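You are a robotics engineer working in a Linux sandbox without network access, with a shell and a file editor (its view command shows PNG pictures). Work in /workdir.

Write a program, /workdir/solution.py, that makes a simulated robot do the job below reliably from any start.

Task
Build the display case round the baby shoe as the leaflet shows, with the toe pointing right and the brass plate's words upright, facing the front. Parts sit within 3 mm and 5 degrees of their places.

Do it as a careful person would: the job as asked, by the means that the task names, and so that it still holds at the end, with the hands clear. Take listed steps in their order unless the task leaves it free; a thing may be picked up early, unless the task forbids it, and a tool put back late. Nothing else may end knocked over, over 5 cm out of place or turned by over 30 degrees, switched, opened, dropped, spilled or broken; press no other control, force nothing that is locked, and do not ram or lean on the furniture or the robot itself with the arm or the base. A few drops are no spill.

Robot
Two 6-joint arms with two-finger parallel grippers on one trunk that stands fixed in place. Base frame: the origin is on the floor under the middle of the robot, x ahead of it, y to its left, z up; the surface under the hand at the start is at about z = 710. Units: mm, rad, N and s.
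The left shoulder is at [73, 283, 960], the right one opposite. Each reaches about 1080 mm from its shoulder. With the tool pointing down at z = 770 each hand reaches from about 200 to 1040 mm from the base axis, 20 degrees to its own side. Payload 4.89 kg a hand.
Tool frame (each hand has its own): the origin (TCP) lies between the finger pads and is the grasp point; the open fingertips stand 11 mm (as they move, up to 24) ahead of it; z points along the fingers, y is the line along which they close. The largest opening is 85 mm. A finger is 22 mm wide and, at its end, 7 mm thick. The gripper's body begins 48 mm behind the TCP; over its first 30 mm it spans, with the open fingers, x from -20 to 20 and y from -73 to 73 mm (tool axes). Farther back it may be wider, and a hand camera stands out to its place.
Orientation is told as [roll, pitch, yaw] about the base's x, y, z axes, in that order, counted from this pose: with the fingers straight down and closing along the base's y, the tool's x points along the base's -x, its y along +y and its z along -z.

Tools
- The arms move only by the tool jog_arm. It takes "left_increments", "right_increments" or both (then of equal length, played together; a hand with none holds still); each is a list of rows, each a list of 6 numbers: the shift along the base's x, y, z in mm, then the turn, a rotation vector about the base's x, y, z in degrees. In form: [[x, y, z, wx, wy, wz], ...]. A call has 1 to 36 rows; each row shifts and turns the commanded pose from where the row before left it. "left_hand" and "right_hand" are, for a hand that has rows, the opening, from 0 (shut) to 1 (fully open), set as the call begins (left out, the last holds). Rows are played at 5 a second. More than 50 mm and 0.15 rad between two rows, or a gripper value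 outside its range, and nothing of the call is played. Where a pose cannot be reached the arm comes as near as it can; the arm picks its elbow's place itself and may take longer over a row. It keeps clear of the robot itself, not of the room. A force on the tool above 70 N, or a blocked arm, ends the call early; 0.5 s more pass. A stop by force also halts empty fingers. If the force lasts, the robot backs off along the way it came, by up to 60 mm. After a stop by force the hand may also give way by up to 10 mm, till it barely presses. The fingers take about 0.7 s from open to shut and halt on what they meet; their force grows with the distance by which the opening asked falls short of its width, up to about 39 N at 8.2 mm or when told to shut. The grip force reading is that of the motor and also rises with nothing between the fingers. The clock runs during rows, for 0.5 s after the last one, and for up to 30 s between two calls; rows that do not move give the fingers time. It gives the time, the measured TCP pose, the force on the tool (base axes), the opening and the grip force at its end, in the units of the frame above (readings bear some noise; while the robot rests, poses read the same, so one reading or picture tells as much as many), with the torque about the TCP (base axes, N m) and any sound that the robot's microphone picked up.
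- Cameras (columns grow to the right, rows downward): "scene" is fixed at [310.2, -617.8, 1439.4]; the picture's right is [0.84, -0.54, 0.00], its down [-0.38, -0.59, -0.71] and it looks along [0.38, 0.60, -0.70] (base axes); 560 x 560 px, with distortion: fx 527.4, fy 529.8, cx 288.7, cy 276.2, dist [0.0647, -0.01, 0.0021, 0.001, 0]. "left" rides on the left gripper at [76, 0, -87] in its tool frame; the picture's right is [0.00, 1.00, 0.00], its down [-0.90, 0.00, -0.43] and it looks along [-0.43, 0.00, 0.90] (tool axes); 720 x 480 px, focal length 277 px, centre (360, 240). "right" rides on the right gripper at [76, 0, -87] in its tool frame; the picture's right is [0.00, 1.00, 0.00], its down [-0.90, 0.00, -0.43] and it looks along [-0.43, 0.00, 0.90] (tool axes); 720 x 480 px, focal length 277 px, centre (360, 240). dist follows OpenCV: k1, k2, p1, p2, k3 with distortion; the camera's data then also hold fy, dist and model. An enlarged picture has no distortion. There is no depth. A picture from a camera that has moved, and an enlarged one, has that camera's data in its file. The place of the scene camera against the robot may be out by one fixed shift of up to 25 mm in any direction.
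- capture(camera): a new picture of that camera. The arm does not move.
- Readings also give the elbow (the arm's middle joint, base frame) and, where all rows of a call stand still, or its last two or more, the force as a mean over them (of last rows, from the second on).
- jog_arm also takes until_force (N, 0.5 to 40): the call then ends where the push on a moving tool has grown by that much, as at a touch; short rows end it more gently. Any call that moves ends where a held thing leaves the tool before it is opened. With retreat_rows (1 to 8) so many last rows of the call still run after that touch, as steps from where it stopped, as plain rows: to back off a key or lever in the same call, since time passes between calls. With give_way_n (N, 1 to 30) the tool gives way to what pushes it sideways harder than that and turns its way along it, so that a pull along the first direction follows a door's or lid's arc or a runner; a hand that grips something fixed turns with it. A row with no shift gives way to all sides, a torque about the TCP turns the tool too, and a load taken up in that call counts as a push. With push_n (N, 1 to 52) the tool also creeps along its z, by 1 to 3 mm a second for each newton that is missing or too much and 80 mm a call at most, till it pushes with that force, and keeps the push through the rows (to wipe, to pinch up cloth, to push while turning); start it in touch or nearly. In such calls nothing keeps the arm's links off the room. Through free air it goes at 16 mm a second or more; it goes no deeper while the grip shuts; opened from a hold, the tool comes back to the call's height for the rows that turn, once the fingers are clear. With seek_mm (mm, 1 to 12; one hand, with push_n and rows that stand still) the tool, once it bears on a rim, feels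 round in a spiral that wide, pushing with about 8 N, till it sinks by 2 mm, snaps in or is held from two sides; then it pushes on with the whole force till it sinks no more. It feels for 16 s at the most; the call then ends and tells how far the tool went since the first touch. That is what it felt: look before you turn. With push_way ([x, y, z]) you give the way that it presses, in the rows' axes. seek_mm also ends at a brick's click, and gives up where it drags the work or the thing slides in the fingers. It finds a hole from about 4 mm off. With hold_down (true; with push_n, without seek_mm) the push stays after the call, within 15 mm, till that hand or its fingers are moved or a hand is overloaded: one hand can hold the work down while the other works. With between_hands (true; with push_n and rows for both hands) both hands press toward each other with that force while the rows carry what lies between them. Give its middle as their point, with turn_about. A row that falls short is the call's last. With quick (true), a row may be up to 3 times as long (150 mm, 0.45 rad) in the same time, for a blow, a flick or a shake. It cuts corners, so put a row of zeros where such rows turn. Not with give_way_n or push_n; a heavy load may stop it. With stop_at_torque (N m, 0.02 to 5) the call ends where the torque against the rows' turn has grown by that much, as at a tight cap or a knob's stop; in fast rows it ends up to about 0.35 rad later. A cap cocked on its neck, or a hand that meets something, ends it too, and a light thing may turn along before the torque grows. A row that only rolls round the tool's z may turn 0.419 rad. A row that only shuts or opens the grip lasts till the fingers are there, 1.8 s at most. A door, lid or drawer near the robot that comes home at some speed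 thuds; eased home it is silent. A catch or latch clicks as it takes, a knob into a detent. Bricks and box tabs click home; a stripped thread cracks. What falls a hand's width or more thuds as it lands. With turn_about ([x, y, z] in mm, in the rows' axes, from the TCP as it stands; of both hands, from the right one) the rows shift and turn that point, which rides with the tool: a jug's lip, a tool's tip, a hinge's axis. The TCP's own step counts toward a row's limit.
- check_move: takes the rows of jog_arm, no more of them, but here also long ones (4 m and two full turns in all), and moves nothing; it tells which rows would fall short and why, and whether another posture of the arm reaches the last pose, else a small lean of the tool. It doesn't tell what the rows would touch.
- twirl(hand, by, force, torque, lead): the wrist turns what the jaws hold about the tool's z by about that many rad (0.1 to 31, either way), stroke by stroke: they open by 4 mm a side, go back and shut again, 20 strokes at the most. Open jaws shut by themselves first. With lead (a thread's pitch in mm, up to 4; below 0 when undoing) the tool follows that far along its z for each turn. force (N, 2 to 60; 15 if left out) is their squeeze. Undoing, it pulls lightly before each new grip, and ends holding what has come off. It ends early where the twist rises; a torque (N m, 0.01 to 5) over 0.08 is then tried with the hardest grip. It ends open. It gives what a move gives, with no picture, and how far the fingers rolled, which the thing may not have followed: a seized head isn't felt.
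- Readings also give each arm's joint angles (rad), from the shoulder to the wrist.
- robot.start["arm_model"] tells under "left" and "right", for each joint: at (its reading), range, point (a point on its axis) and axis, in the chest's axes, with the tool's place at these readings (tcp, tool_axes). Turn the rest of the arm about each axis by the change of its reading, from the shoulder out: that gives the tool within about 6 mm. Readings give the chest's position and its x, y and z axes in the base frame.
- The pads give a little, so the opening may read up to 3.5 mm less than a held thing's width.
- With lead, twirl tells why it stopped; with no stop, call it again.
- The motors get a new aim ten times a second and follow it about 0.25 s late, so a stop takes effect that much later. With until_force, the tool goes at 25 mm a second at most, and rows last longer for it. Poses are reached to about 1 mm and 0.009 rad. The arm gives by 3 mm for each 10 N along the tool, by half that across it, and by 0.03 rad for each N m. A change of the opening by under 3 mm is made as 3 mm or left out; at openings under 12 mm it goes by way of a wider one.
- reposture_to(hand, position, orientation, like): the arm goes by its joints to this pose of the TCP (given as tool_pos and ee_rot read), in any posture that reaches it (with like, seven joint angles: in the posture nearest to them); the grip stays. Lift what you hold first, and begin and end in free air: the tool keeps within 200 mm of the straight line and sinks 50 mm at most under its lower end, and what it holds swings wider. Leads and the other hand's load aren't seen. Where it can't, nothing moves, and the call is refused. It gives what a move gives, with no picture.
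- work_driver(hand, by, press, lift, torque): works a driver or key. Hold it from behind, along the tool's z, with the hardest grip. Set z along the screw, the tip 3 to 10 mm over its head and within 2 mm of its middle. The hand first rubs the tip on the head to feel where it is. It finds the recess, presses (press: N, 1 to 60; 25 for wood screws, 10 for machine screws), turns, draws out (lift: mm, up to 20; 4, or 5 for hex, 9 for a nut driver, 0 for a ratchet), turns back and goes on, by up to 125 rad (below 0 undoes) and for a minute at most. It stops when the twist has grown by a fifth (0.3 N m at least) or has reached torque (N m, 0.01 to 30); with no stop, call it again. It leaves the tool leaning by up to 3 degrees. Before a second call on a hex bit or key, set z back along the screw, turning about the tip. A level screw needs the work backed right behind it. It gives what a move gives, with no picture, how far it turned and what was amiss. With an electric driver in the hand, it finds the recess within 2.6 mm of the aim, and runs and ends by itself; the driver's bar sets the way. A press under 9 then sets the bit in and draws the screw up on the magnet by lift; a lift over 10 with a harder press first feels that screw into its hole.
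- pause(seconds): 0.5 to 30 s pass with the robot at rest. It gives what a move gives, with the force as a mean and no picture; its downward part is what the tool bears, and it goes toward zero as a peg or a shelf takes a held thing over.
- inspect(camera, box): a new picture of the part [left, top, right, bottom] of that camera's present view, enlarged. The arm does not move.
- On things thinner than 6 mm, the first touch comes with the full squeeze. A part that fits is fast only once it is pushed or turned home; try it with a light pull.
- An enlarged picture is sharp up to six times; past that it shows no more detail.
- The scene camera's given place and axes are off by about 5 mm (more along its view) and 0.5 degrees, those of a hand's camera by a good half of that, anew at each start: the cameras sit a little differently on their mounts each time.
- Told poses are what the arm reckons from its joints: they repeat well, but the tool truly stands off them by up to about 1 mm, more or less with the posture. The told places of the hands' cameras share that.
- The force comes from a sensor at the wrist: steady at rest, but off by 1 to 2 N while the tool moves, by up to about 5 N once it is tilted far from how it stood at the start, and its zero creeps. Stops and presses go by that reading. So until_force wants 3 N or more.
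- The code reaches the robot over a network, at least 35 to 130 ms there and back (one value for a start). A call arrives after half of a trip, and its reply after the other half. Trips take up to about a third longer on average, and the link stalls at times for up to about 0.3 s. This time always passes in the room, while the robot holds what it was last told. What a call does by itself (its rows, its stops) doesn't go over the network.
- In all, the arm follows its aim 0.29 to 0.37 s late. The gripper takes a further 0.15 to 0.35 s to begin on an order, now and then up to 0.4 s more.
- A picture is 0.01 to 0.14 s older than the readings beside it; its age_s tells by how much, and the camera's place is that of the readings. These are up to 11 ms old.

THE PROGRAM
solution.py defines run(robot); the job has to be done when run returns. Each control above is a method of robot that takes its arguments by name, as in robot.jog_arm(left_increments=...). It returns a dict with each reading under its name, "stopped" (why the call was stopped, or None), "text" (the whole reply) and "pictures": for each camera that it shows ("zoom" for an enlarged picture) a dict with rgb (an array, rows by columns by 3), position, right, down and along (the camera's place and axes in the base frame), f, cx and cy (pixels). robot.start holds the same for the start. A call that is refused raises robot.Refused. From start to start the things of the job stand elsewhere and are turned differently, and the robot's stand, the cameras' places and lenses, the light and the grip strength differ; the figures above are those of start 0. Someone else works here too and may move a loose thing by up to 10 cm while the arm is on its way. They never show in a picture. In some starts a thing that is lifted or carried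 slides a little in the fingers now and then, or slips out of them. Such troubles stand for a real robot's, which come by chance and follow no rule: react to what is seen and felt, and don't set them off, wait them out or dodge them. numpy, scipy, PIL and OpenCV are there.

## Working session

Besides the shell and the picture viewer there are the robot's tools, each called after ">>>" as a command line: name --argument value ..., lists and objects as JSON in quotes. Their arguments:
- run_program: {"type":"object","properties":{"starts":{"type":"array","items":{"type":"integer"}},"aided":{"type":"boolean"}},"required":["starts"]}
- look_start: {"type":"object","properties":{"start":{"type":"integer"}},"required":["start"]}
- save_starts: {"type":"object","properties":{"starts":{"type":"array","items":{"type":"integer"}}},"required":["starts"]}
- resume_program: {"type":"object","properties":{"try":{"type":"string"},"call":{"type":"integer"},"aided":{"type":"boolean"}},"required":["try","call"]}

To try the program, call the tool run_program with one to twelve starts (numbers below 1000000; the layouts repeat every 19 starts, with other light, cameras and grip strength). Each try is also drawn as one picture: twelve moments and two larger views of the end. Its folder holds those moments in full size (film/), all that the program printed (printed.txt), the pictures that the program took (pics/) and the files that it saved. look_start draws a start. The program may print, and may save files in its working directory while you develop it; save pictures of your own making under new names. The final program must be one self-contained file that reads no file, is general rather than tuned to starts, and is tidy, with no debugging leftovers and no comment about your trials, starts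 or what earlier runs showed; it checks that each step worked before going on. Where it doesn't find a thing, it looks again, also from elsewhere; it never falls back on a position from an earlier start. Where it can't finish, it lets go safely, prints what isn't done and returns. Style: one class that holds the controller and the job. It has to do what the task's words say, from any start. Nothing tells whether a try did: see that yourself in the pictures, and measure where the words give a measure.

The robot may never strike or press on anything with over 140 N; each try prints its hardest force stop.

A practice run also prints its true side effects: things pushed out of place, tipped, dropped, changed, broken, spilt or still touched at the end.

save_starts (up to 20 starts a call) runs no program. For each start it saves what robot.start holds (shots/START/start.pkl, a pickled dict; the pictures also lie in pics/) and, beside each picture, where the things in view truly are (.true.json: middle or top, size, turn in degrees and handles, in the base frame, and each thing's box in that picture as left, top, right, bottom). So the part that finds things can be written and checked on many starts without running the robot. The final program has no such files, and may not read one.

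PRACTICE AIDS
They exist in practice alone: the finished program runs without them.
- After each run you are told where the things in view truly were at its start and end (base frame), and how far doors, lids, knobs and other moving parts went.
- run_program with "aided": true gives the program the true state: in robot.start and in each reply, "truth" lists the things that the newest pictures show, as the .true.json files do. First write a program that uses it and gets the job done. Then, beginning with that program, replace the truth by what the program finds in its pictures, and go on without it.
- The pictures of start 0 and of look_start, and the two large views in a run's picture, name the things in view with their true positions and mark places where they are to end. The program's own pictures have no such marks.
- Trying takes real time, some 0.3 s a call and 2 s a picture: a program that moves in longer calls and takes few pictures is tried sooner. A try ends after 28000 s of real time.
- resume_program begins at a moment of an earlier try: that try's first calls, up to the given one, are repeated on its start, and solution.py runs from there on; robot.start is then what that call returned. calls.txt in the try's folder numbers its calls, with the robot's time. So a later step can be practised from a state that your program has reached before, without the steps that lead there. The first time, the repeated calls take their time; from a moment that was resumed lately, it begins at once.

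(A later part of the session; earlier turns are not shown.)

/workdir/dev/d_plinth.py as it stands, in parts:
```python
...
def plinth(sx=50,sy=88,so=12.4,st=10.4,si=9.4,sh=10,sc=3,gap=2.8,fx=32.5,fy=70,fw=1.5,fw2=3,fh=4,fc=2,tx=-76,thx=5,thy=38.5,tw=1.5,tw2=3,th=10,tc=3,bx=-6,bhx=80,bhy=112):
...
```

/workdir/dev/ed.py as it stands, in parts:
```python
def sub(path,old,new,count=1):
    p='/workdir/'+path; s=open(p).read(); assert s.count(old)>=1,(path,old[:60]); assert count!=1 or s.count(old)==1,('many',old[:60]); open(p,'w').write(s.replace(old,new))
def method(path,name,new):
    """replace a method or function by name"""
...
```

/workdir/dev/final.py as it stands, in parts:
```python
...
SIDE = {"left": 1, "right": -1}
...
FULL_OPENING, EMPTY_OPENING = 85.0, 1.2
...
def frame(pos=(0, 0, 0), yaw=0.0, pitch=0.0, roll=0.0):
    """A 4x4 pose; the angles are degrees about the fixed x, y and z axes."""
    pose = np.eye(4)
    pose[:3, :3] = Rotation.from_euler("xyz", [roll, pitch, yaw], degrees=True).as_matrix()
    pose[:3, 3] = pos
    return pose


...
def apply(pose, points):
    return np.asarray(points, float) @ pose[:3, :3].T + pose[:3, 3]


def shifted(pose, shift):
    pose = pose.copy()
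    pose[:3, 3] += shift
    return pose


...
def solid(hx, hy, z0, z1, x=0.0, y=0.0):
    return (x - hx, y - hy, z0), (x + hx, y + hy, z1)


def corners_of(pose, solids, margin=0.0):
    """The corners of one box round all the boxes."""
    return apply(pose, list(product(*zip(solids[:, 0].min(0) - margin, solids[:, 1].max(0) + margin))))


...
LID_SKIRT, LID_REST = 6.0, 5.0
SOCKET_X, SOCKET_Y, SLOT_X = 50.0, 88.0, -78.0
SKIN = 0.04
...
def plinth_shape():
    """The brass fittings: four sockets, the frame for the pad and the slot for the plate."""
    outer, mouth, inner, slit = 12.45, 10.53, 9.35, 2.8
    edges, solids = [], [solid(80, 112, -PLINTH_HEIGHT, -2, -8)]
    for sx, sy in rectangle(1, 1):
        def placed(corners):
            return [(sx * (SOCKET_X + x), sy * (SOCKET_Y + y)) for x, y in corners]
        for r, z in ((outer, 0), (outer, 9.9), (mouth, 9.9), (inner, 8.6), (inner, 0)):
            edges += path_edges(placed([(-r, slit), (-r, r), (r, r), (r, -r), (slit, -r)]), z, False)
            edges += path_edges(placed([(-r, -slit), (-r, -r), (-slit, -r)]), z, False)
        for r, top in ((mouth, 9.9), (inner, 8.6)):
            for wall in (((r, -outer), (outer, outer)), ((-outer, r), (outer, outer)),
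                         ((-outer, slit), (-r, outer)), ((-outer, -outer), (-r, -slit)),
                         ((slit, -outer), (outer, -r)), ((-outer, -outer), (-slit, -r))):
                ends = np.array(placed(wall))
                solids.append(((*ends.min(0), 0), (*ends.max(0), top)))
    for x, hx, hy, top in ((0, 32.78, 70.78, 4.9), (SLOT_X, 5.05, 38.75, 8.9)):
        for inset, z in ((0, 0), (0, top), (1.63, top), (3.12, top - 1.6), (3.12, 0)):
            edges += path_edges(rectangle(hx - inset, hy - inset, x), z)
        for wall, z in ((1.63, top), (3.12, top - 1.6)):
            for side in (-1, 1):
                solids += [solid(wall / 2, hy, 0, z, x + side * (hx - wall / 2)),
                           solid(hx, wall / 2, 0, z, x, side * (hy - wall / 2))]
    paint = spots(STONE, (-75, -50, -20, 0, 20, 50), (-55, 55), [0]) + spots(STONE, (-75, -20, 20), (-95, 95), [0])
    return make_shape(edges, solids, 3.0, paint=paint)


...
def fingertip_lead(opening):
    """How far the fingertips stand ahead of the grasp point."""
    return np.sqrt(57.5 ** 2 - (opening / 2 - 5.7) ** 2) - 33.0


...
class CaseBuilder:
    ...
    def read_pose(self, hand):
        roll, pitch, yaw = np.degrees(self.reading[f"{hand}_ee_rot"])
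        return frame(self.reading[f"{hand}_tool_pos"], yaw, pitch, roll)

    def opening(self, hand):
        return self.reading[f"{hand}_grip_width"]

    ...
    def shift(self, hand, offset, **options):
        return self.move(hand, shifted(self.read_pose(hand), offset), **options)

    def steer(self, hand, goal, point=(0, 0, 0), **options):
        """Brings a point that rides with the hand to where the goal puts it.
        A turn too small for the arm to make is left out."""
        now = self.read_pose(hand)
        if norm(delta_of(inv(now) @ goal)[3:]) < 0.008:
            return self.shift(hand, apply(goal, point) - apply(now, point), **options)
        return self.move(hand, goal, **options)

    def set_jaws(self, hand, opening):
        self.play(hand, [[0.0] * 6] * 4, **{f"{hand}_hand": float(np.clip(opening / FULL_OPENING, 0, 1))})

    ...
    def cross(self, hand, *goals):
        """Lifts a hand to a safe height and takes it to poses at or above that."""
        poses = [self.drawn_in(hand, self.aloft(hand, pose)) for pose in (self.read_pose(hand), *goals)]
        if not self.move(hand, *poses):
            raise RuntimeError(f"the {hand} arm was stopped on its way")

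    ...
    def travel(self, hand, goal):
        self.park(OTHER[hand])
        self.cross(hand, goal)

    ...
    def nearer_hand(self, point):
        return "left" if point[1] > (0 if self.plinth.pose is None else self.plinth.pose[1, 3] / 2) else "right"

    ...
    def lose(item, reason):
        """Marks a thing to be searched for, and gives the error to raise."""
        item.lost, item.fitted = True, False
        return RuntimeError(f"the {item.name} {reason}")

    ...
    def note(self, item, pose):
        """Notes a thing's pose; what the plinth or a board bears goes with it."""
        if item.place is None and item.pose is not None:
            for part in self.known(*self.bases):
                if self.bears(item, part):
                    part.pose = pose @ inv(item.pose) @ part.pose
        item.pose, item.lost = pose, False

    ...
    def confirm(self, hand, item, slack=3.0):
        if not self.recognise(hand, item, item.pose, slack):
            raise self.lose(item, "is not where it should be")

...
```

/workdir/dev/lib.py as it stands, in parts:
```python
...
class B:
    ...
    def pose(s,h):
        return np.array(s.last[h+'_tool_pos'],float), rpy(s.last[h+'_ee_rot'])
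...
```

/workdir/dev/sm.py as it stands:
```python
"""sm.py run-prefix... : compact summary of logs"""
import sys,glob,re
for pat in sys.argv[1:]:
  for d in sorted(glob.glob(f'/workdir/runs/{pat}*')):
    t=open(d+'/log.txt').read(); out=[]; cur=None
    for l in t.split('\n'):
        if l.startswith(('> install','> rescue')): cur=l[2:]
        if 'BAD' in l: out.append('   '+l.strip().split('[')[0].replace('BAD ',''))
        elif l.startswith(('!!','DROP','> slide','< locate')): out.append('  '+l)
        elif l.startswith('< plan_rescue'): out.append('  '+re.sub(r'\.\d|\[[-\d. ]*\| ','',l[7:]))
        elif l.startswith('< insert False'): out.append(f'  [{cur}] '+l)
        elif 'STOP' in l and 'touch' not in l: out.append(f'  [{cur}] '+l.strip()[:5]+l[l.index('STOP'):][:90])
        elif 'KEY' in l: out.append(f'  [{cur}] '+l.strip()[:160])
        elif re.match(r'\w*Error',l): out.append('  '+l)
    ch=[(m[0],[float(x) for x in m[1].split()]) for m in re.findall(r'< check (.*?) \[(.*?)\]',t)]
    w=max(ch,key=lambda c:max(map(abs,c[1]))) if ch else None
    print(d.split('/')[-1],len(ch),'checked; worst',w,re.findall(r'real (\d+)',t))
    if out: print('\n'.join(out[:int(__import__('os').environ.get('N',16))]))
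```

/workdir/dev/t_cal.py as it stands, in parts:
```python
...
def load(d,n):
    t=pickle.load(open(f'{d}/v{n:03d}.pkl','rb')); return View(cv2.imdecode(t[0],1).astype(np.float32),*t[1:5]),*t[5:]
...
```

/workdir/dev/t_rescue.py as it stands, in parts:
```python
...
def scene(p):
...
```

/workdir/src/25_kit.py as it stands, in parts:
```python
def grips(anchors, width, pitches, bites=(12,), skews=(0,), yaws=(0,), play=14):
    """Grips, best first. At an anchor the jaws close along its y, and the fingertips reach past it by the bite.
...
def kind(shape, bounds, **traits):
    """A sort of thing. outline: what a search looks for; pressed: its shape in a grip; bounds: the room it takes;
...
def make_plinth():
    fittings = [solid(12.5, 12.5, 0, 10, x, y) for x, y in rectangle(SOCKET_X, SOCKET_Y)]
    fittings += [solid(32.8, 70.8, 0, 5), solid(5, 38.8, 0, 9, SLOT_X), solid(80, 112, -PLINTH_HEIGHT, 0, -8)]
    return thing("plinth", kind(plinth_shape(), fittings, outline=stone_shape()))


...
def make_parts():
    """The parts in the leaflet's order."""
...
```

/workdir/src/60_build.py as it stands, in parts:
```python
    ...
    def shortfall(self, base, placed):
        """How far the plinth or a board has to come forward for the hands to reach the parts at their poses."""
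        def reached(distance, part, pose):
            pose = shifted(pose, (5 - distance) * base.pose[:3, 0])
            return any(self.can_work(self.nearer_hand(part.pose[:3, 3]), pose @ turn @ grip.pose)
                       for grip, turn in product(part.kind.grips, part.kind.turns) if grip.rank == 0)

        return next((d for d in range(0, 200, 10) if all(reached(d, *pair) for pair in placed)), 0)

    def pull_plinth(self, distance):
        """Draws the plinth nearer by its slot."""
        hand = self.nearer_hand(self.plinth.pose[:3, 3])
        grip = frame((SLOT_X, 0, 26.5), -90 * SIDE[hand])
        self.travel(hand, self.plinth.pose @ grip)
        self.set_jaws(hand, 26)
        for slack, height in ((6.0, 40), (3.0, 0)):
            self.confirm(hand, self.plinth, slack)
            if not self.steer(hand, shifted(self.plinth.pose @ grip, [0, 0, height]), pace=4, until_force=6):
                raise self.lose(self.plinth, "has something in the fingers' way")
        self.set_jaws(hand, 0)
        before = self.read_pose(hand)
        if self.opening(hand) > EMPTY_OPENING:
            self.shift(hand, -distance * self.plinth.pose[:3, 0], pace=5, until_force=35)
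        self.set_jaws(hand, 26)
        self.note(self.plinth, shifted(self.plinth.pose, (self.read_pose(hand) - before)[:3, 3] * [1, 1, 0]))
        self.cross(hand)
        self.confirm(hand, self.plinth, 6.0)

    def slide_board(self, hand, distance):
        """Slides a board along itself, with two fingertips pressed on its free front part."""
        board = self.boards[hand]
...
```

```bash
cd /workdir; grep -n "> rescue baby shoe" -A12 runs/029_start218/log.txt | cut -c1-240 | head -56; grep -n "> rescue baby shoe" -B6 -A10 runs/029_start220/log.txt | cut -c1-240 | head -40
```

```text
197:> rescue baby shoe c257
198-> plan_rescue baby shoe c257
199-< plan_rescue right cost 2.1 rank 1.3 skew 0 hand [745.4 -193.1 755.5 | y-50.7 t15.1] -> [715.8 257.5 755.5 | y31.4 t14.9] part [718.2 259.0 718.3 | y-148.5 t0.2]
200-    c260 t=514 r d=[0. 0. 0.] at [746.3 -193.0 892.0 | y-50.5 t14.8] F [0.2, -0.3, 0.7] w 65.3 right_hand=0.76 
201-    c261 t=518 r d=[ -0.8   -0.01 -96.53] at [746.8 -193.5 796.2 | y-50.5 t14.8] F [0.3, -0.2, 1.3] w 65.3 
202-    c262 t=520 r d=[-1.3   0.49 -0.73] at [744.8 -192.8 795.1 | y-50.5 t14.8] F [0.6, -0.6, 0.8] w 65.3 
203-    c263 t=523 r d=[  0.64  -0.26 -39.63] at [745.6 -192.5 769.4 | y-50.5 t14.8] F [0.4, -0.3, 1.1] w 65.3 STOP row 12 (right hand): touch
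204-! rescue: the baby shoe has something in the fingers' way
205-!! c264 the baby shoe has something in the fingers' way
206-> find baby shoe c264
207-> locate baby shoe c264
208-    c266 t=532 r d=[0. 0. 0.] at [758.1 -260.3 976.6 | y99.7 t20.3] F [-0.6, -0.4, 0.5] w 85.2 right_hand=1.00 
209-  round #64 6 views c277
--
248:> rescue baby shoe c312
249-> plan_rescue baby shoe c312
250-< plan_rescue right cost 2.5 rank 1.2 skew 0 hand [751.3 -200.3 755.5 | y129.3 t14.7] -> [711.3 258.7 755.6 | y1.4 t14.9] part [718.1 259.0 718.4 | y1.5 t0.2]
251-    c315 t=625 r d=[0. 0. 0.] at [751.0 -201.3 892.0 | y129.5 t14.7] F [-0.9, -0.7, 0.2] w 65.3 right_hand=0.76 
252-    c316 t=630 r d=[  0.3    0.99 -96.46] at [751.7 -201.8 796.3 | y129.5 t14.7] F [0.0, -0.1, 0.8] w 65.3 
253-    c317 t=632 r d=[-0.4   1.49 -0.76] at [751.2 -200.5 795.6 | y129.5 t14.7] F [-0.4, -0.1, 0.7] w 65.3 
254-    c318 t=634 r d=[  0.09   0.17 -40.06] at [750.6 -199.9 769.7 | y129.5 t14.7] F [-0.9, -0.3, 1.1] w 65.3 STOP row 11 (right hand): touch
255-! rescue: the baby shoe has something in the fingers' way
256-!! c319 the baby shoe has something in the fingers' way
257-> find baby shoe c319
258-> locate baby shoe c319
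259-    c321 t=640 r d=[0. 0. 0.] at [758.8 -260.1 976.0 | y100.0 t20.1] F [0.1, -0.6, 0.6] w 85.2 right_hand=1.00 
260-  round #81 6 views c332
--
298:> rescue baby shoe c367
299-> plan_rescue baby shoe c367
300-< plan_rescue right cost 2.4 rank 1.5 skew 0 hand [737.8 -203.8 747.8 | y-48.9 t15.3] -> [723.8 248.2 747.8 | y31.4 t15.0] part [718.2 259.0 718.4 | y-148.5 t0.3]
301-    c370 t=730 r d=[0. 0. 0.] at [737.7 -203.4 892.0 | y-48.8 t15.1] F [1.1, -0.8, 0.1] w 65.3 right_hand=0.76 
302-    c371 t=736 r d=[   0.16   -0.34 -104.18] at [738.2 -203.5 787.1 | y-48.8 t15.1] F [0.7, -0.3, 0.4] w 65.3 
303-    c372 t=737 r d=[-0.34 -0.24  0.72] at [738.0 -204.3 788.3 | y-48.8 t15.1] F [1.5, -0.6, 0.0] w 65.3 
304-    c373 t=739 r d=[ -0.19   0.52 -40.48] at [738.2 -204.3 776.4 | y-48.8 t15.1] F [0.8, -0.6, 1.0] w 65.3 STOP row 7 (right hand): touch
305-! rescue: the baby shoe has something in the fingers' way
306-!! c374 the baby shoe has something in the fingers' way
307-> find baby shoe c374
308-> locate baby shoe c374
309-    c376 t=748 r d=[0. 0. 0.] at [758.6 -260.9 976.8 | y99.9 t20.2] F [0.7, -0.7, 0.0] w 85.2 right_hand=1.00 
310-  round #98 6 views c387
--
347:> rescue baby shoe c422
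348-> plan_rescue baby shoe c422
349-< plan_rescue right cost 2.6 rank 1.8 skew 0 hand [722.6 -214.0 755.6 | y-49.0 t15.4] -> [731.3 231.7 755.5 | y31.4 t15.0] part [718.0 259.0 718.5 | y-148.5 t0.3]
350-    c425 t=840 r d=[0. 0. 0.] at [722.6 -213.2 893.4 | y-49.2 t15.3] F [0.5, -0.2, 0.2] w 65.3 right_hand=0.76 
351-    c426 t=845 r d=[  0.04  -0.76 -97.79] at [723.2 -214.1 795.1 | y-49.2 t15.3] F [1.0, -0.1, 0.2] w 65.3 
352-    c427 t=846 r d=[-0.56  0.14  0.51] at [722.0 -213.8 796.2 | y-49.2 t15.3] F [0.9, -0.1, 0.7] w 65.3 
353-    c428 t=849 r d=[  0.61  -0.18 -40.59] at [722.7 -213.4 772.9 | y-49.2 t15.3] F [1.6, 0.2, 0.5] w 65.3 STOP row 11 (right hand): touch
354-! rescue: the baby shoe has something in the fingers' way
355-!! c429 the baby shoe has something in the fingers' way
356-> find baby shoe c429
357-> locate baby shoe c429
358-    c431 t=858 r d=[0. 0. 0.] at [757.9 -260.4 976.6 | y99.9 t20.2] F [0.1, 0.6, 0.3] w 85.2 right_hand=1.00 
359-  round #115 6 views c442
--
118-  #52 ok  felt pad s=0.94 n=154 p=0.85 [791.3 3.4 735.1 | y-3.5 t0.2] [ 0.1 -0.1  0.4  0.  -0.1  0. ]
119-> rescue lid c139
120-> plan_rescue lid c139
121-< plan_rescue NONE
122-> plan_rescue lid c139
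123-< plan_rescue NONE
124:> rescue baby shoe c139
125-> plan_rescue baby shoe c139
126-< plan_rescue right cost 1.3 rank 1.3 skew 0 hand [677.1 -199.0 756.0 | y26.1 t0.1] -> [651.8 -228.6 756.3 | y31.7 t0.1] part [653.4 -227.6 718.5 | y31.7 t0.1]
127-    c142 t=245 r d=[0. 0. 0.] at [677.0 -199.3 890.1 | y26.1 t0.5] F [-0.3, -0.1, 0.4] w 64.6 right_hand=0.76 
128-    c143 t=250 r d=[  0.1    0.29 -94.06] at [677.7 -199.1 795.1 | y26.1 t0.2] F [-0.6, 0.4, 0.1] w 64.6 
129-    c144 t=251 r d=[-0.6   0.09  0.94] at [677.7 -199.2 796.0 | y26.2 t0.2] F [-0.9, 0.6, 0.3] w 64.6 
130-    c145 t=254 r d=[ -0.59   0.18 -39.96] at [677.7 -198.9 772.0 | y26.1 t0.3] F [-1.0, -0.2, -0.2] w 64.6 STOP row 11 (right hand): touch
131-! rescue: the baby shoe has something in the fingers' way
132-!! c146 the baby shoe has something in the fingers' way
133-> find baby shoe c146
134-> locate baby shoe c146
--
169-  #69 ok  felt pad s=0.96 n=172 p=0.85 [791.2 3.9 735.0 | y-3.5 t0.3] [-0.   0.1  0.   0.  -0.1 -0. ]
170-> rescue lid c194
171-> plan_rescue lid c194
172-< plan_rescue NONE
173-> plan_rescue lid c194
174-< plan_rescue NONE
175:> rescue baby shoe c194
176-> plan_rescue baby shoe c194
177-< plan_rescue right cost 1.5 rank 1.2 skew 0 hand [668.1 -204.0 753.8 | y27.0 t30.0] -> [661.1 340.1 753.6 | y26.9 t30.1] part [671.3 345.4 718.3 | y26.9 t0.2]
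178-    c197 t=360 r d=[0. 0. 0.] at [667.4 -204.0 893.2 | y26.9 t30.1] F [-0.7, -1.8, -0.7] w 64.6 right_hand=0.76 
179-    c198 t=365 r d=[  0.77  -0.15 -99.44] at [667.7 -204.0 792.9 | y26.9 t30.1] F [0.4, -1.8, -0.6] w 64.6 
180-    c199 t=366 r d=[ 0.47 -0.15  0.86] at [667.7 -204.2 794.1 | y26.9 t30.1] F [-0.1, -1.6, -1.0] w 64.6 
181-    c200 t=369 r d=[  0.4    0.2  -40.34] at [668.2 -203.7 773.5 | y26.8 t30.1] F [0.0, -1.0, -1.4] w 64.6 STOP row 9 (right hand): touch
182-! rescue: the baby shoe has something in the fingers' way
183-!! c201 the baby shoe has something in the fingers' way
184-> find baby shoe c201
185-> locate baby shoe c201
```

```bash
cd /workdir; for f in runs/029_*/log.txt runs/025_*/log.txt; do grep "> pull_plinth" -A9 $f | grep -A1 "_hand=0.00" | tail -1 | cut -c1-170; done; python - <<'E'
import json,glob
xs=[]
for f in sorted(glob.glob('shots/*/pics/*scene.true.json')):
    d=json.load(open(f)); d=d['things'] if isinstance(d,dict) else d
    xs+= [(t['centre'],t['yaw']) for t in d if 'plinth' in t['name']]
print(xs)
E
```

```text
    c58 t=81 r d=[-44.96   1.99  -0.01] at [716.7 -55.7 760.9 | y87.4 t0.6] F [10.2, -0.9, 0.1] w 10.1 
    c58 t=84 r d=[-14.94  -1.31   0.01] at [736.6 -27.2 762.7 | y95.0 t0.5] F [10.4, 0.2, 0.4] w 10.0 
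    c57 t=82 l d=[-74.99   1.1   -0.11] at [683.7 120.8 761.8 | y-90.8 t0.7] F [13.0, 1.1, 1.5] w 9.9 
    c58 t=90 r d=[-138.35   43.42   -0.11] at [618.5 -170.0 761.6 | y72.6 t0.8] F [9.3, -4.0, -0.2] w 10.0 
    c161 t=327 l d=[-54.88  -3.66  -0.05] at [751.0 7.5 762.5 | y-86.3 t0.7] F [10.1, 1.1, 0.5] w 10.0 
    c58 t=84 r d=[-24.92   2.02  -0.03] at [687.0 -101.6 762.1 | y85.2 t0.9] F [10.6, -1.9, 1.5] w 10.0 
    c58 t=85 r d=[-124.9     4.91   -0.09] at [641.0 -144.9 762.4 | y87.7 t0.8] F [12.4, -0.4, 2.2] w 10.1 
    c58 t=80 r d=[-24.92   2.02  -0.01] at [685.6 -101.6 761.4 | y85.5 t0.7] F [10.5, -2.6, 0.3] w 10.1 
    c58 t=86 r d=[-84.77   6.31  -0.07] at [738.9 -33.6 761.8 | y85.6 t0.6] F [9.5, -2.2, -0.3] w 10.0 
    c58 t=86 r d=[-124.91    4.76   -0.04] at [641.1 -143.9 762.1 | y87.7 t0.9] F [12.0, -1.0, 0.4] w 10.0 
    c113 t=187 r d=[-131.67   29.81   -0.24] at [663.8 -135.4 761.9 | y76.9 t0.6] F [9.5, -3.2, -0.3] w 9.9 
    c57 t=82 l d=[-104.77    6.94   -0.02] at [734.6 56.6 762.6 | y-93.9 t0.8] F [12.1, 0.0, 2.3] w 10.1 
[([769.0, 0.0, 727.0], -89.0), ([906.0, 45.0, 727.0], -94.0), ([777.0, -108.0, 727.0], -95.0), ([783.0, 3.0, 727.0], -93.0), ([891.0, -45.0, 727.0], -94.0), ([832.0, -152.0, 727.0], -92.0), ([785.0, 44.0, 727.0], -96.0), ([726.0, -130.0, 727.0], -97.0), ([786.0, -151.0, 727.0], -98.0), ([742.0, -76.0, 727.0], -92.0), ([803.0, -14.0, 727.0], -86.0), ([769.0, 0.0, 727.0], -89.0), ([747.0, -111.0, 727.0], -97.0), ([906.0, 45.0, 727.0], -94.0), ([747.0, -111.0, 727.0], -97.0), ([828.0, -59.0, 727.0], -92.0), ([756.0, -40.0, 727.0], -88.0), ([817.0, -20.0, 727.0], -85.0), ([735.0, -106.0, 727.0], -89.0), ([826.0, 116.0, 727.0], -91.0), ([820.0, -233.0, 727.0], -108.0), ([874.0, 16.0, 727.0], -86.0), ([777.0, -108.0, 727.0], -95.0), ([828.0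, -59.0, 727.0], -92.0), ([783.0, 3.0, 727.0], -93.0), ([891.0, -45.0, 727.0], -94.0), ([832.0, -152.0, 727.0], -92.0), ([785.0, 45.0, 727.0], -96.0), ([726.0, -130.0, 727.0], -97.0), ([786.0, -151.0, 727.0], -98.0), ([742.0, -76.0, 727.0], -92.0), ([803.0, -14.0, 727.0], -86.0), ([906.0, 45.0, 727.0], -94.0), ([756.0, -40.0, 727.0], -88.0), ([817.0, -20.0, 727.0], -85.0), ([735.0, -106.0, 727.0], -89.0), ([826.0, 116.0, 727.0], -91.0), ([820.0, -233.0, 727.0], -108.0), ([874.0, 16.0, 727.0], -86.0)]
```

```bash
cd /workdir; ls dev/src_025 dev/src_old; grep -n "across\|by_its_sole\|by_its_faces" -A1 dev/src_025/*.py | cut -c1-260; echo; diff <(cat dev/src_025/2*.py) <(cat src/2*.py) | cut -c1-200
```

```text
dev/src_025:
00_head.py
10_geometry.py
20_shapes.py
25_kit.py
30_vision.py
35_locate.py
40_base.py
50_find.py
55_plan.py
60_build.py

dev/src_old:
00_head.py
10_geometry.py
20_shapes.py
25_kit.py
30_vision.py
35_locate.py
40_base.py
50_find.py
60_build.py
dev/src_025/20_shapes.py:102:    The sole shows only on the side that faces the eye. A grip squashes the shoe across its width."""
dev/src_025/20_shapes.py-103-    welt = smooth_path([(0.3, -59.5), (16.3, -53.3), (24.5, -38.4), (23.5, -20.6), (15.7, 1.9), (15.1, 23.8),
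--
dev/src_025/25_kit.py:93:    across = grips([frame((0, y, 9)) for y in range(-54, 55, 18)], 58, range(-90, 91, 15), (6, 0, -5))
dev/src_025/25_kit.py:94:    by_its_faces = grips([frame((29, y, 9), 90, 0, 90) for y in (-30, 0, 30)], PAD_HEIGHT, (-30, 0, 30), [20])
dev/src_025/25_kit.py-95-    return kind(pad_shape(), [solid(29, 67, 0, PAD_HEIGHT)], turns=turns((0, 180), (0, 180), PAD_HEIGHT), entry=5,
--
dev/src_025/25_kit.py:97:                spare_grips=across + by_its_faces,
dev/src_025/25_kit.py-98-                rests=[(OPEN_SITES, postures(yaws=(-30, 0, 30))), (OPEN_SITES, postures([45]))])
--
dev/src_025/25_kit.py:102:    across = grips([frame((-2, y, 19)) for y in (0, 12, 30)], 39, range(-165, 181, 15), (12, 4), (-15, 0, 15), (0, 180), 26)
dev/src_025/25_kit.py:103:    by_its_sole = grips([frame((0, y, 18), yaw, 0, 90) for y, yaw in product((-15, 0), (-90, 90))], 36, (-30, 0, 30),
dev/src_025/25_kit.py-104-                        (12, 4), (-15, 0, 15), (0, 180), 34)
--
dev/src_025/25_kit.py:107:                spare_grips=across + by_its_sole,
dev/src_025/25_kit.py-108-                rests=[(OPEN_SITES, postures()), (OPEN_SITES, postures((-30, 30)) + postures(rolls=(-35, 35))),
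--
dev/src_025/30_vision.py:54:    """Edge strength across each visible edge point, in half pixels out to the reach,
dev/src_025/30_vision.py:55:    and how far each point moves across its edge for a small change of the pose about the pivot."""
dev/src_025/30_vision.py-56-    local, ways = shape.points[seen], shape.ways[seen]
--
dev/src_025/30_vision.py:60:    across = along[:, ::-1] * [-1, 1]
dev/src_025/30_vision.py-61-    steps = np.array([0.1, 0.1, 0.1, 1e-3, 1e-3, 1e-3])
dev/src_025/30_vision.py:62:    slopes = np.stack([((project(view, apply(changed(pose, pivot, d), local))[0] - pixels) * across).sum(1)
dev/src_025/30_vision.py-63-                       for d in np.diag(steps)], 1) / steps
--
dev/src_025/30_vision.py:65:    line = pixels[:, None] + offsets[:, None] * across[:, None]
dev/src_025/30_vision.py-66-    colours = np.mean([lookup(view.image, line + k * along[:, None]) for k in (-3, -1.5, 0, 1.5, 3)], 0)
--
dev/src_025/30_vision.py:171:        across = np.maximum(nx * nx * xx + 2 * nx * ny * xy + ny * ny * yy, 0)
dev/src_025/30_vision.py:172:        edge = np.sqrt(across) * (across / (xx + yy + 1e-9)) ** 2
dev/src_025/30_vision.py-173-        edge = cv2.dilate((clear * edge / (edge + 0.06)).astype(np.float32), np.ones((2, 2)))
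--
dev/src_025/35_locate.py:54:        across = np.cross(directions, chance.normal(size=directions.shape))
dev/src_025/35_locate.py:55:        across /= norm(across, axis=1, keepdims=True)
dev/src_025/35_locate.py:56:        return np.stack([directions, across, np.cross(directions, across)], 2)
dev/src_025/35_locate.py-57-

24c24
<     outer, mouth, inner, gap = 12.45, 10.53, 9.35, 2.8
---
>     outer, mouth, inner, slit = 12.45, 10.53, 9.35, 2.8
30,31c30,31
<             edges += path_edges(placed([(-r, gap), (-r, r), (r, r), (r, -r), (gap, -r)]), z, False)
<             edges += path_edges(placed([(-r, -gap), (-r, -r), (-gap, -r)]), z, False)
---
>             edges += path_edges(placed([(-r, slit), (-r, r), (r, r), (r, -r), (slit, -r)]), z, False)
>             edges += path_edges(placed([(-r, -slit), (-r, -r), (-slit, -r)]), z, False)
34,35c34,35
<                          ((-outer, gap), (-r, outer)), ((-outer, -outer), (-r, -gap)),
<                          ((gap, -outer), (outer, -r)), ((-outer, -outer), (-gap, -r))):
---
>                          ((-outer, slit), (-r, outer)), ((-outer, -outer), (-r, -slit)),
>                          ((slit, -outer), (outer, -r)), ((-outer, -outer), (-slit, -r))):
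84,85c84,87
<             solids.append(solid((high - low) / 2, (high - low) / 2, z0, z1, sx * (high + low) / 2, sy * (high + low) / 2))
<     paint = spots(WALNUT, (-9.1, 9.1), (-5.5, 5.5), (20, 50, 80)) + spots(WALNUT, (-5.5, 5.5), (-9.1, 9.1), (20, 50, 80))
---
>             size, middle = (high - low) / 2, (high + low) / 2
>             solids.append(solid(size, size, z0, z1, sx * middle, sy * middle))
>     faces, ribs = (-9.1, 9.1), (-5.5, 5.5)
>     paint = spots(WALNUT, faces, ribs, (20, 50, 80)) + spots(WALNUT, ribs, faces, (20, 50, 80))
117c119,120
<     solids = [solid(13, 51, 0, 17), solid(20, 15, 0, 19, 0, -28), solid(13, 32, 0, 28, -1, 18), solid(12, 9, 0, 39, -1, 12)]
---
>     solids = [solid(13, 51, 0, 17), solid(20, 15, 0, 19, 0, -28),
>               solid(13, 32, 0, 28, -1, 18), solid(12, 9, 0, 39, -1, 12)]
148c151,152
<     edges += [((x, -99.5, 0), (x, 99.5, 0)) for x in (-64.5, 64.5)] + [((-61.5, y, 0), (61.5, y, 0)) for y in (-102.5, 102.5)]
---
>     edges += [((x, -99.5, 0), (x, 99.5, 0)) for x in (-64.5, 64.5)]
>     edges += [((-61.5, y, 0), (61.5, y, 0)) for y in (-102.5, 102.5)]
201c205,206
<             found.append(grip._replace(rank=rank + norm(apply(grip.pose, [0, 0, tip]) - middle) / 40, shallow=cover < 4))
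---
>             rank += norm(apply(grip.pose, [0, 0, tip]) - middle) / 40
>             found.append(grip._replace(rank=rank, shallow=cover < 4))
242c247,248
<     return box_kind(sheet_shape(half, 99, colour), 1.5, half, 99, turns=turns((0, 180), (0, 180), 99), entry=POST_HEIGHT,
---
>     return box_kind(sheet_shape(half, 99, colour), 1.5, half, 99,
>                     turns=turns((0, 180), (0, 180), 99), entry=POST_HEIGHT,
251a258
>     by_its_rim = rim_grips([flip @ anchor for flip, anchor in product(flips, rim_anchors(35, 32))])
254c261
<                     spare_grips=by_its_ends + rim_grips([flip @ anchor for flip, anchor in product(flips, rim_anchors(35, 32))]),
---
>                     spare_grips=by_its_ends + by_its_rim,
262c269,270
<                     aliases=turns([0], (0, 180), POST_HEIGHT), grips=grips([frame((0, 0, 86))], 18, (-25, -35, -12, -45)),
---
>                     aliases=turns([0], (0, 180), POST_HEIGHT),
>                     grips=grips([frame((0, 0, 86))], 18, (-25, -35, -12, -45)),
278c286,289
<     across = grips([frame((-2, y, 19)) for y in (0, 12, 30)], 39, range(-165, 181, 15), (12, 4), (-15, 0, 15), (0, 180), 26)
---
>     by_its_waist = [grip for yaw in (-90, 90)
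>                     for grip in grips([frame((-1.4, y, 19), yaw) for y in (0, 12)], 41.5, (0, -15), play=24)]
>     across = grips([frame((-2, y, 19)) for y in (0, 12, 30)], 39, range(-165, 181, 15),
>                    (12, 4), (-15, 0, 15), (0, 180), 26)
282,283c293
<                 grips=[grip for yaw in (-90, 90) for grip in grips([frame((-1.4, y, 19), yaw) for y in (0, 12)], 41.5, (0, -15), play=24)],
<                 spare_grips=across + by_its_sole,
---
>                 grips=by_its_waist, spare_grips=across + by_its_sole,
292c302,303
<                 spare_grips=grips([frame((0, 0, 31), yaw) for yaw in range(0, 180, 15)], 24, range(-50, 51, 10), (12, 6)),
---
>                 spare_grips=grips([frame((0, 0, 31), yaw) for yaw in range(0, 180, 15)], 24,
>                                   range(-50, 51, 10), (12, 6)),
```

```bash
cd /workdir/dev; N=70 python sm.py 029_start220 | cut -c1-200; sed -n 95,123p ../runs/029_start220/log.txt | cut -c1-200
```

```text
029_start220 17 checked; worst ('long pane', [-0.59, 0.05, 1.24, -0.1, -0.15, -0.23]) ['5286']
  DROP brass plate row 14 of 26 [672.3 -140.3 787.3 | y-0.7 t0.3]
  !! c86 the way of the brass plate was cut short
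  < locate True [698.2 -129.4 715.7 | y90.9 t83.3] fitted=False
  rescue NONE
  rescue NONE
  rescue right cost 1 rank 1 skew 0 hand y26 t0] -> y31 t0] part y31 t0]
  !! c146 the baby shoe has something in the fingers' way
  < locate True [678.1 -198.4 718.1 | y27.2 t0.3] fitted=False
  rescue NONE
  rescue NONE
  rescue right cost 1 rank 1 skew 0 hand y27 t30] -> y26 t30] part y26 t0]
  !! c201 the baby shoe has something in the fingers' way
  < locate True [676.2 -198.3 718.1 | y29.9 t0.3] fitted=False
  rescue right cost 9 rank 8 skew 0 hand y47 t11] -> y76 t14] part y36 t89]
  < locate True [690.0 -299.8 719.2 | y27.2 t89.5] fitted=False
  rescue right cost 8 rank 5 skew 0 hand y75 t29] -> y1 t60] part y1 t0]
  < locate True [617.4 -343.8 717.7 | y2.5 t0.4] fitted=False
  DROP long pane row 2 of 25 [841.8 283.7 754.7 | y-3.2 t0.1]
  !! c520 the way of the long pane was cut short
  < locate True [829.7 251.0 718.7 | y177.0 t0.3] fitted=False
  DROP lid row 13 of 24 [801.5 -151.7 853.3 | y-0.1 t0.5]
  !! c732 the way of the lid was cut short
  < locate True [797.1 -156.3 779.5 | y1.8 t37.1] fitted=False
   #200 front right post s=0.47 n=232 p=0.58 
   #204 right pane s=0.62 n=120 p=0.50 
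  < locate True [736.5 -81.9 734.3 | y87.1 t2.2] fitted=False
  < locate True [746.3 94.4 734.5 | y177.3 t1.9] fitted=False
  < locate True [741.7 7.0 734.8 | y-3.2 t2.4] fitted=False
  < locate False  fitted=False
  < locate False  fitted=False
  < locate False  fitted=False
  < locate True [783.0 -84.2 736.1 | y86.7 t1.3] fitted=False
  rescue right cost 1 rank 1 skew 0 hand y32 t33] -> y31 t10] part y1 t0]
  < locate True [810.1 -268.5 722.9 | y1.4 t0.1] fitted=False
  rescue right cost 3 rank 1 skew 0 hand y-2 t30] -> y87 t30] part y177 t0]
  < locate True [794.2 228.4 718.6 | y176.9 t5.8] fitted=False
  rescue left cost 3 rank 1 skew 0 hand y-92 t15] -> y-93 t15] part y-3 t0]
  < locate True [848.6 302.1 718.3 | y177.0 t0.2] fitted=False
  rescue left cost 2 rank 1 skew 0 hand y-3 t0] -> y-93 t0] part y-3 t0]
  < locate True [800.2 340.7 718.3 | y-2.9 t0.2] fitted=False
loc    hone s=0.938 n=552 p=0.81 [675.6 -151.7 719.4 | y-89.1 t96.7]
loc    hone s=0.938 n=552 p=0.81 [675.6 -151.7 719.4 | y90.9 t96.7]
< locate True [698.2 -129.4 715.7 | y90.9 t83.3] fitted=False
> review right board c117
    c119 t=207 r d=[0. 0. 0.] at [694.0 -295.4 1035.9 | y31.8 t10.1] F [-1.1, -0.1, -0.3] w 84.8 right_hand=1.00 
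  #38 ok  right board s=1.00 n=85 p=0.94 [729.7 -270.4 718.3 | y1.7 t0.1] [ 0.6  0.2  0.4 -0.1  0.  -0. ]
  #39 ok  brass plate s=0.90 n=80 p=0.69 [698.1 -129.8 716.2 | y91.1 t83.8] [ 0.5 -0.3  0.4  0.6 -0.6 -0.5]
  #40 ok  baby shoe s=0.98 n=145 p=0.85 [678.9 -198.1 718.2 | y26.1 t0.1] [-1.9 -1.9 -0.3  0.  -0.   1.5]
  #41 ok  lid s=0.98 n=248 p=0.90 [808.9 -268.0 723.5 | y1.7 t0.3] [-0.4  0.4  0.2 -0.   0.   0. ]
> review left board c123
    c126 t=216 l d=[0. 0. 0.] at [741.3 307.9 1027.1 | y-33.0 t10.2] F [0.1, -0.7, 0.5] w 84.8 left_hand=1.00 
  #42 ok  left board s=0.93 n=140 p=0.96 [773.1 285.1 718.0 | y-3.1 t0.1] [-0.4 -0.2  0.1  0.1  0.  -0.1]
  #43 ok  back right post s=0.99 n=312 p=0.86 [728.3 198.0 718.1 | y-3.1 t0.3] [ 0.2  0.5  0.1 -0.  -0.1  0.1]
  #44 ok  back left post s=0.97 n=318 p=0.79 [731.5 257.7 718.1 | y-3.0 t0.2] [ 0.2  0.4 -0.  -0.1 -0.2  0.1]
  #45 ok  front right post s=0.97 n=320 p=0.80 [734.7 317.5 718.1 | y-3.2 t0.1] [ 0.1  0.4 -0.2 -0.1 -0.1 -0.1]
  #46 ok  front left post s=0.97 n=320 p=0.83 [737.9 377.2 718.1 | y-3.1 t0.1] [ 0.1  0.3 -0.3 -0.1 -0.1  0. ]
  #47 ok  long pane s=0.92 n=244 p=0.50 [848.7 301.8 718.3 | y-3.0 t0.3] [-1.6  1.3 -0.   0.   0.8  0.1]
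  #48 ok  back panel s=1.00 n=197 p=0.85 [899.4 298.5 718.2 | y-2.9 t0.3] [-0.4  0.3  0.  -0.  -0.1  0.2]
  #49 ok  right pane s=0.89 n=219 p=0.50 [795.3 224.3 718.2 | y-3.1 t0.2] [-0.5  1.1  0.1 -0.3  0.2  0.2]
  #50 ok  left pane s=0.88 n=222 p=0.50 [801.7 344.3 718.4 | y-3.0 t0.3] [-0.7  0.8  0.1 -0.2  0.1 -0.1]
> review plinth c135
    c137 t=223 l d=[0. 0. 0.] at [760.3 25.6 1044.3 | y-33.0 t9.9] F [0.1, -0.9, 1.3] w 84.8 left_hand=1.00 
  #51 ok  plinth s=0.90 n=827 p=0.93 [791.6 3.2 734.0 | y-3.1 t0.0] [ 0.4 -0.3  0.1  0.  -0.  -0. ]
  #52 ok  felt pad s=0.94 n=154 p=0.85 [791.3 3.4 735.1 | y-3.5 t0.2] [ 0.1 -0.1  0.4  0.  -0.1  0. ]
> rescue lid c139
> plan_rescue lid c139
< plan_rescue NONE
> plan_rescue lid c139
< plan_rescue NONE
```

View /workdir/start0/pics/000_scene.png

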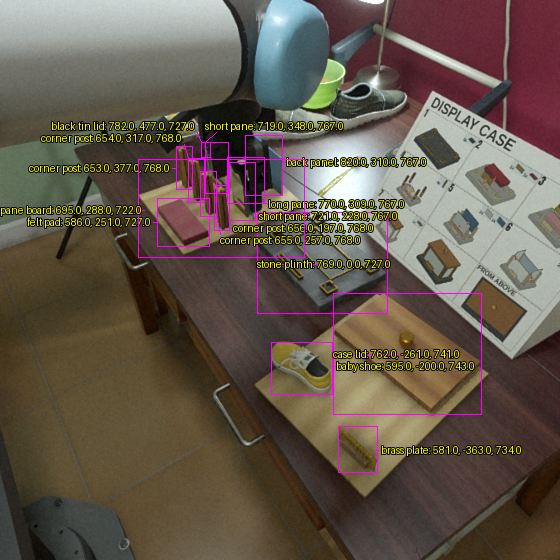

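```bash
cd /workdir; cat dev/ed.py dev/inject.py dev/sm.py; python - <<'E'
import json,glob
import numpy as np
seen=set()
for f in sorted(glob.glob('shots/*/pics/*scene.true.json')):
    k=int(f.split('/')[1])%19
    if k in seen: continue
    seen.add(k)
    d=json.load(open(f)); d=d['things'] if isinstance(d,dict) else d
    p=[t for t in d if 'plinth' in t['name']][0]; a=np.radians(p['yaw']+90); R=np.array([[np.cos(a),np.sin(a)],[-np.sin(a),np.cos(a)]])
    print(k,p['centre'][:2],[(t['name'][:14],(R@(np.array(t['centre'][:2])-p['centre'][:2])).round().tolist()) for t in d if 'centre' in t and not any(w in t['name'] for w in('post','pane','plinth','shoe','lid','pad','plate'))])
E
```

```text
def sub(path,old,new,count=1):
    p='/workdir/'+path; s=open(p).read(); assert s.count(old)>=1,(path,old[:60]); assert count!=1 or s.count(old)==1,('many',old[:60]); open(p,'w').write(s.replace(old,new))
def method(path,name,new):
    """replace a method or function by name"""
    import re
    p='/workdir/'+path; s=open(p).read()
    m=re.search(r'^( *)def '+name+r'\(',s,re.M); assert m,name
    ind=len(m[1]); lines=s[m.start():].split('\n'); k=1
    while k<len(lines) and (not lines[k].strip() or len(lines[k])-len(lines[k].lstrip())>ind): k+=1
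    while not lines[k-1].strip(): k-=1
    open(p,'w').write(s[:m.start()]+new.strip('\n')+'\n'+'\n'.join(lines[k:]))

_carry=CaseBuilder.carry; _R={}
def carry(self,goal):
    if not _R:
        g=_R['g']=np.random.default_rng(int(self.robot.start['pictures']['left']['rgb'].sum())%100000+SEED)
        names=[p.name for p in self.parts]; w=np.array(WEIGHTS,float)
        _R['todo']=list(g.choice(names,NDROPS,False,w/w.sum())); L('TODO',[str(n) for n in _R['todo']])
    part,hand=self.held.part,self.held.hand
    if part.name not in _R['todo']: return _carry(self,goal)
    _R['todo'].remove(part.name); path=self.route(goal); self.shift(hand,[0,0,18],pace=4,until_force=20)
    rows=[]; play=self.play; self.play=lambda h,r,**o:rows.extend(r); self.move(hand,*path,pace=20); del self.play
    k=min(int(_R['g'].integers(1,17)),len(rows)-3); w=self.opening(hand)
    self.play(hand,rows[:k]); L('DROP',part.name,'row',k,'of',len(rows),P(self.held_pose()))
    self.play(hand,rows[k:k+4],**{hand+'_hand':min(1,(w+14)/85)})
    raise RuntimeError(f"the way of the {part.name} was cut short")
CaseBuilder.carry=carry
"""sm.py run-prefix... : compact summary of logs"""
import sys,glob,re
for pat in sys.argv[1:]:
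  for d in sorted(glob.glob(f'/workdir/runs/{pat}*')):
    t=open(d+'/log.txt').read(); out=[]; cur=None
    for l in t.split('\n'):
        if l.startswith(('> install','> rescue')): cur=l[2:]
        if 'BAD' in l: out.append('   '+l.strip().split('[')[0].replace('BAD ',''))
        elif l.startswith(('!!','DROP','> slide','< locate')): out.append('  '+l)
        elif l.startswith('< plan_rescue'): out.append('  '+re.sub(r'\.\d|\[[-\d. ]*\| ','',l[7:]))
        elif l.startswith('< insert False'): out.append(f'  [{cur}] '+l)
        elif 'STOP' in l and 'touch' not in l: out.append(f'  [{cur}] '+l.strip()[:5]+l[l.index('STOP'):][:90])
        elif 'KEY' in l: out.append(f'  [{cur}] '+l.strip()[:160])
        elif re.match(r'\w*Error',l): out.append('  '+l)
    ch=[(m[0],[float(x) for x in m[1].split()]) for m in re.findall(r'< check (.*?) \[(.*?)\]',t)]
    w=max(ch,key=lambda c:max(map(abs,c[1]))) if ch else None
    print(d.split('/')[-1],len(ch),'checked; worst',w,re.findall(r'real (\d+)',t))
    if out: print('\n'.join(out[:int(__import__('os').environ.get('N',16))]))
0 [769.0, 0.0] [('black polish t', [21.0, 477.0])]
1 [906.0, 45.0] [('black polish t', [-50.0, 488.0])]
10 [777.0, -108.0] []
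11 [783.0, 3.0] [('right desk dra', [-83.0, -170.0])]
12 [891.0, -45.0] [('left desk draw', [-82.0, 330.0])]
13 [832.0, -152.0] [('left desk draw', [-83.0, 330.0])]
14 [785.0, 44.0] []
15 [726.0, -130.0] []
16 [786.0, -151.0] [('right desk dra', [-84.0, -166.0])]
17 [742.0, -76.0] [('black polish t', [61.0, 479.0])]
18 [803.0, -14.0] [('left desk draw', [-64.0, 354.0])]
2 [747.0, -111.0] [('black polish t', [-29.0, 513.0])]
3 [828.0, -59.0] []
4 [756.0, -40.0] []
5 [817.0, -20.0] []
6 [735.0, -106.0] []
7 [826.0, 116.0] [('right desk dra', [-92.0, -166.0])]
8 [820.0, -233.0] [('black polish t', [-76.0, 487.0])]
9 [874.0, 16.0] []
```

```bash
cd /workdir/dev; cp -r ../src src_029; cat > _e.py <<'E'
from ed import *
sub('src/25_kit.py','''across = grips([frame((0, y, 9)) for y in range(-54, 55, 18)], 58,''','''across = grips([frame((0, y, 9), -90) for y in range(-54, 55, 18)], 58,''')
sub('src/25_kit.py','''across = grips([frame((-2, y, 19)) for y in (0, 12, 30)], 39,''','''across = grips([frame((-2, y, 19), -90) for y in (0, 12, 30)], 39,''')
sub('src/60_build.py','range(0, 200, 10)','range(0, 260, 10)')
method('src/60_build.py','pull_plinth','''
    def pull_plinth(self, distance):
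        """Draws the plinth nearer, midway between the boards, by the ends of its slot."""
        hand = self.nearer_hand(self.plinth.pose[:3, 3])
        grip = frame((SLOT_X - 2, 0, 2), 0, -30) @ frame((11, 0, fingertip_lead(SLOT_LENGTH)))
        self.travel(hand, self.plinth.pose @ grip)
        self.set_jaws(hand, FULL_OPENING)
        for slack, height in ((6.0, 40), (3.0, 0)):
            self.confirm(hand, self.plinth, slack)
            if not self.steer(hand, shifted(self.plinth.pose @ grip, [0, 0, height]), pace=4, until_force=6):
                raise self.lose(self.plinth, "has something in the fingers' way")
        self.set_jaws(hand, 0)
        before = self.read_pose(hand)
        aside = apply(inv(self.plinth.pose), [board.pose[:3, 3] for board in self.boards.values()])[:, 1].mean()
        if self.opening(hand) > EMPTY_OPENING:
            self.shift(hand, self.plinth.pose[:3, :2] @ [-distance, aside], pace=5, until_force=35)
        self.set_jaws(hand, FULL_OPENING)
        self.note(self.plinth, shifted(self.plinth.pose, (self.read_pose(hand) - before)[:3, 3] * [1, 1, 0]))
        self.cross(hand)
        self.confirm(hand, self.plinth, 6.0)
''')
sub('src/20_shapes.py','SOCKET_X, SOCKET_Y, SLOT_X = 50.0, 88.0, -78.0','SOCKET_X, SOCKET_Y, SLOT_X, SLOT_LENGTH = 50.0, 88.0, -78.0, 77.5')
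sub('src/20_shapes.py','(SLOT_X, 5.05, 38.75, 8.9)','(SLOT_X, 5.05, SLOT_LENGTH / 2, 8.9)')
sub('src/25_kit.py','solid(5, 38.8, 0, 9, SLOT_X)','solid(5, SLOT_LENGTH / 2, 0, 9, SLOT_X)')
E
python _e.py; ./mk.sh; awk 'length>120' final.py; cat > t_grips.py <<'E'
from final import *
import pickle,glob
for p in make_parts():
    for nm,gs in (('grips',p.kind.grips),('spare',p.kind.spare_grips)):
        s={}
        for g in gs:
            y=apply(inv(g.pose),corners_of(np.eye(4),p.kind.bounds))[:,1]
            k=(g.width,round(y.min()),round(y.max())); s[k]=s.get(k,0)+1
        print(p.name,nm,s)
for d in sorted(glob.glob('../runs/029*')):
    f=sorted(glob.glob(d+'/state*.pkl'),key=lambda f:int(f.split('state')[1][:-4]))[3]
    T=pickle.load(open(f,'rb'))['things']
    print(d,np.round([apply(inv(T['plinth']['pose']),T[s+' board']['pose'][:3,3])[:2] for s in SIDE]).tolist())
E
python t_grips.py
```

```text
1733 dev/final.py
    fittings += [solid(32.8, 70.8, 0, 5), solid(5, SLOT_LENGTH / 2, 0, 9, SLOT_X), solid(80, 112, -PLINTH_HEIGHT, 0, -8)]
felt pad grips {(58, -29, 29): 7}
felt pad spare {(58, -29, 29): 273, (18.0, -9, 9): 9}
brass plate grips {(3, -2, 2): 2}
brass plate spare {(70, -35, 35): 1452, (3, -2, 2): 1377, (3, -1, 2): 153, (3, -2, 1): 306}
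baby shoe grips {(41.5, -25, 28): 4, (41.5, -28, 25): 4}
baby shoe spare {(39, -25, 29): 432, (39, -29, 25): 432, (36, -18, 32): 72, (36, -32, 18): 72}
back right post grips {(18, -9, 9): 4}
back right post spare {(18, -9, 9): 600}
back left post grips {(18, -9, 9): 4}
back left post spare {(18, -9, 9): 600}
front right post grips {(18, -9, 9): 4}
front right post spare {(18, -9, 9): 600}
front left post grips {(18, -9, 9): 4}
front left post spare {(18, -9, 9): 600}
long pane grips {(3, -2, 2): 6}
long pane spare {(3, -2, 2): 1123, (3, -2, 1): 254}
back panel grips {(3, -2, 2): 6}
back panel spare {(3, -2, 2): 1123, (3, -2, 1): 254}
right pane grips {(3, -2, 2): 3}
right pane spare {(3, -2, 2): 579, (3, -2, 1): 339}
left pane grips {(3, -2, 2): 3}
left pane spare {(3, -2, 2): 579, (3, -2, 1): 339}
lid grips {(24, -103, 103): 2, (24, -102, 102): 1, (24, -65, 65): 3}
lid spare {(24, -102, 102): 18, (24, -116, 116): 44, (24, -121, 121): 44, (24, -118, 118): 44, (24, -107, 107): 44, (24, -89, 89): 44, (24, -65, 65): 22, (24, -103, 103): 4}
../runs/029_start212 [[-34.0, 281.0], [-50.0, -275.0]]
../runs/029_start213 [[-43.0, 293.0], [-62.0, -261.0]]
../runs/029_start214 [[-21.0, 293.0], [-93.0, -266.0]]
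../runs/029_start215 [[-33.0, 280.0], [-37.0, -287.0]]
../runs/029_start216 [[-94.0, 287.0], [-31.0, -270.0]]
../runs/029_start217 [[-115.0, 281.0], [-8.0, -267.0]]
../runs/029_start218 [[-39.0, 304.0], [-63.0, -268.0]]
../runs/029_start219 [[-58.0, 297.0], [-71.0, -263.0]]
../runs/029_start220 [[-33.0, 280.0], [-48.0, -277.0]]
../runs/029_start221 [[-35.0, 280.0], [-42.0, -266.0]]
../runs/029_start222 [[-34.0, 280.0], [-50.0, -272.0]]
../runs/029_start223 [[-107.0, 286.0], [-26.0, -268.0]]
```

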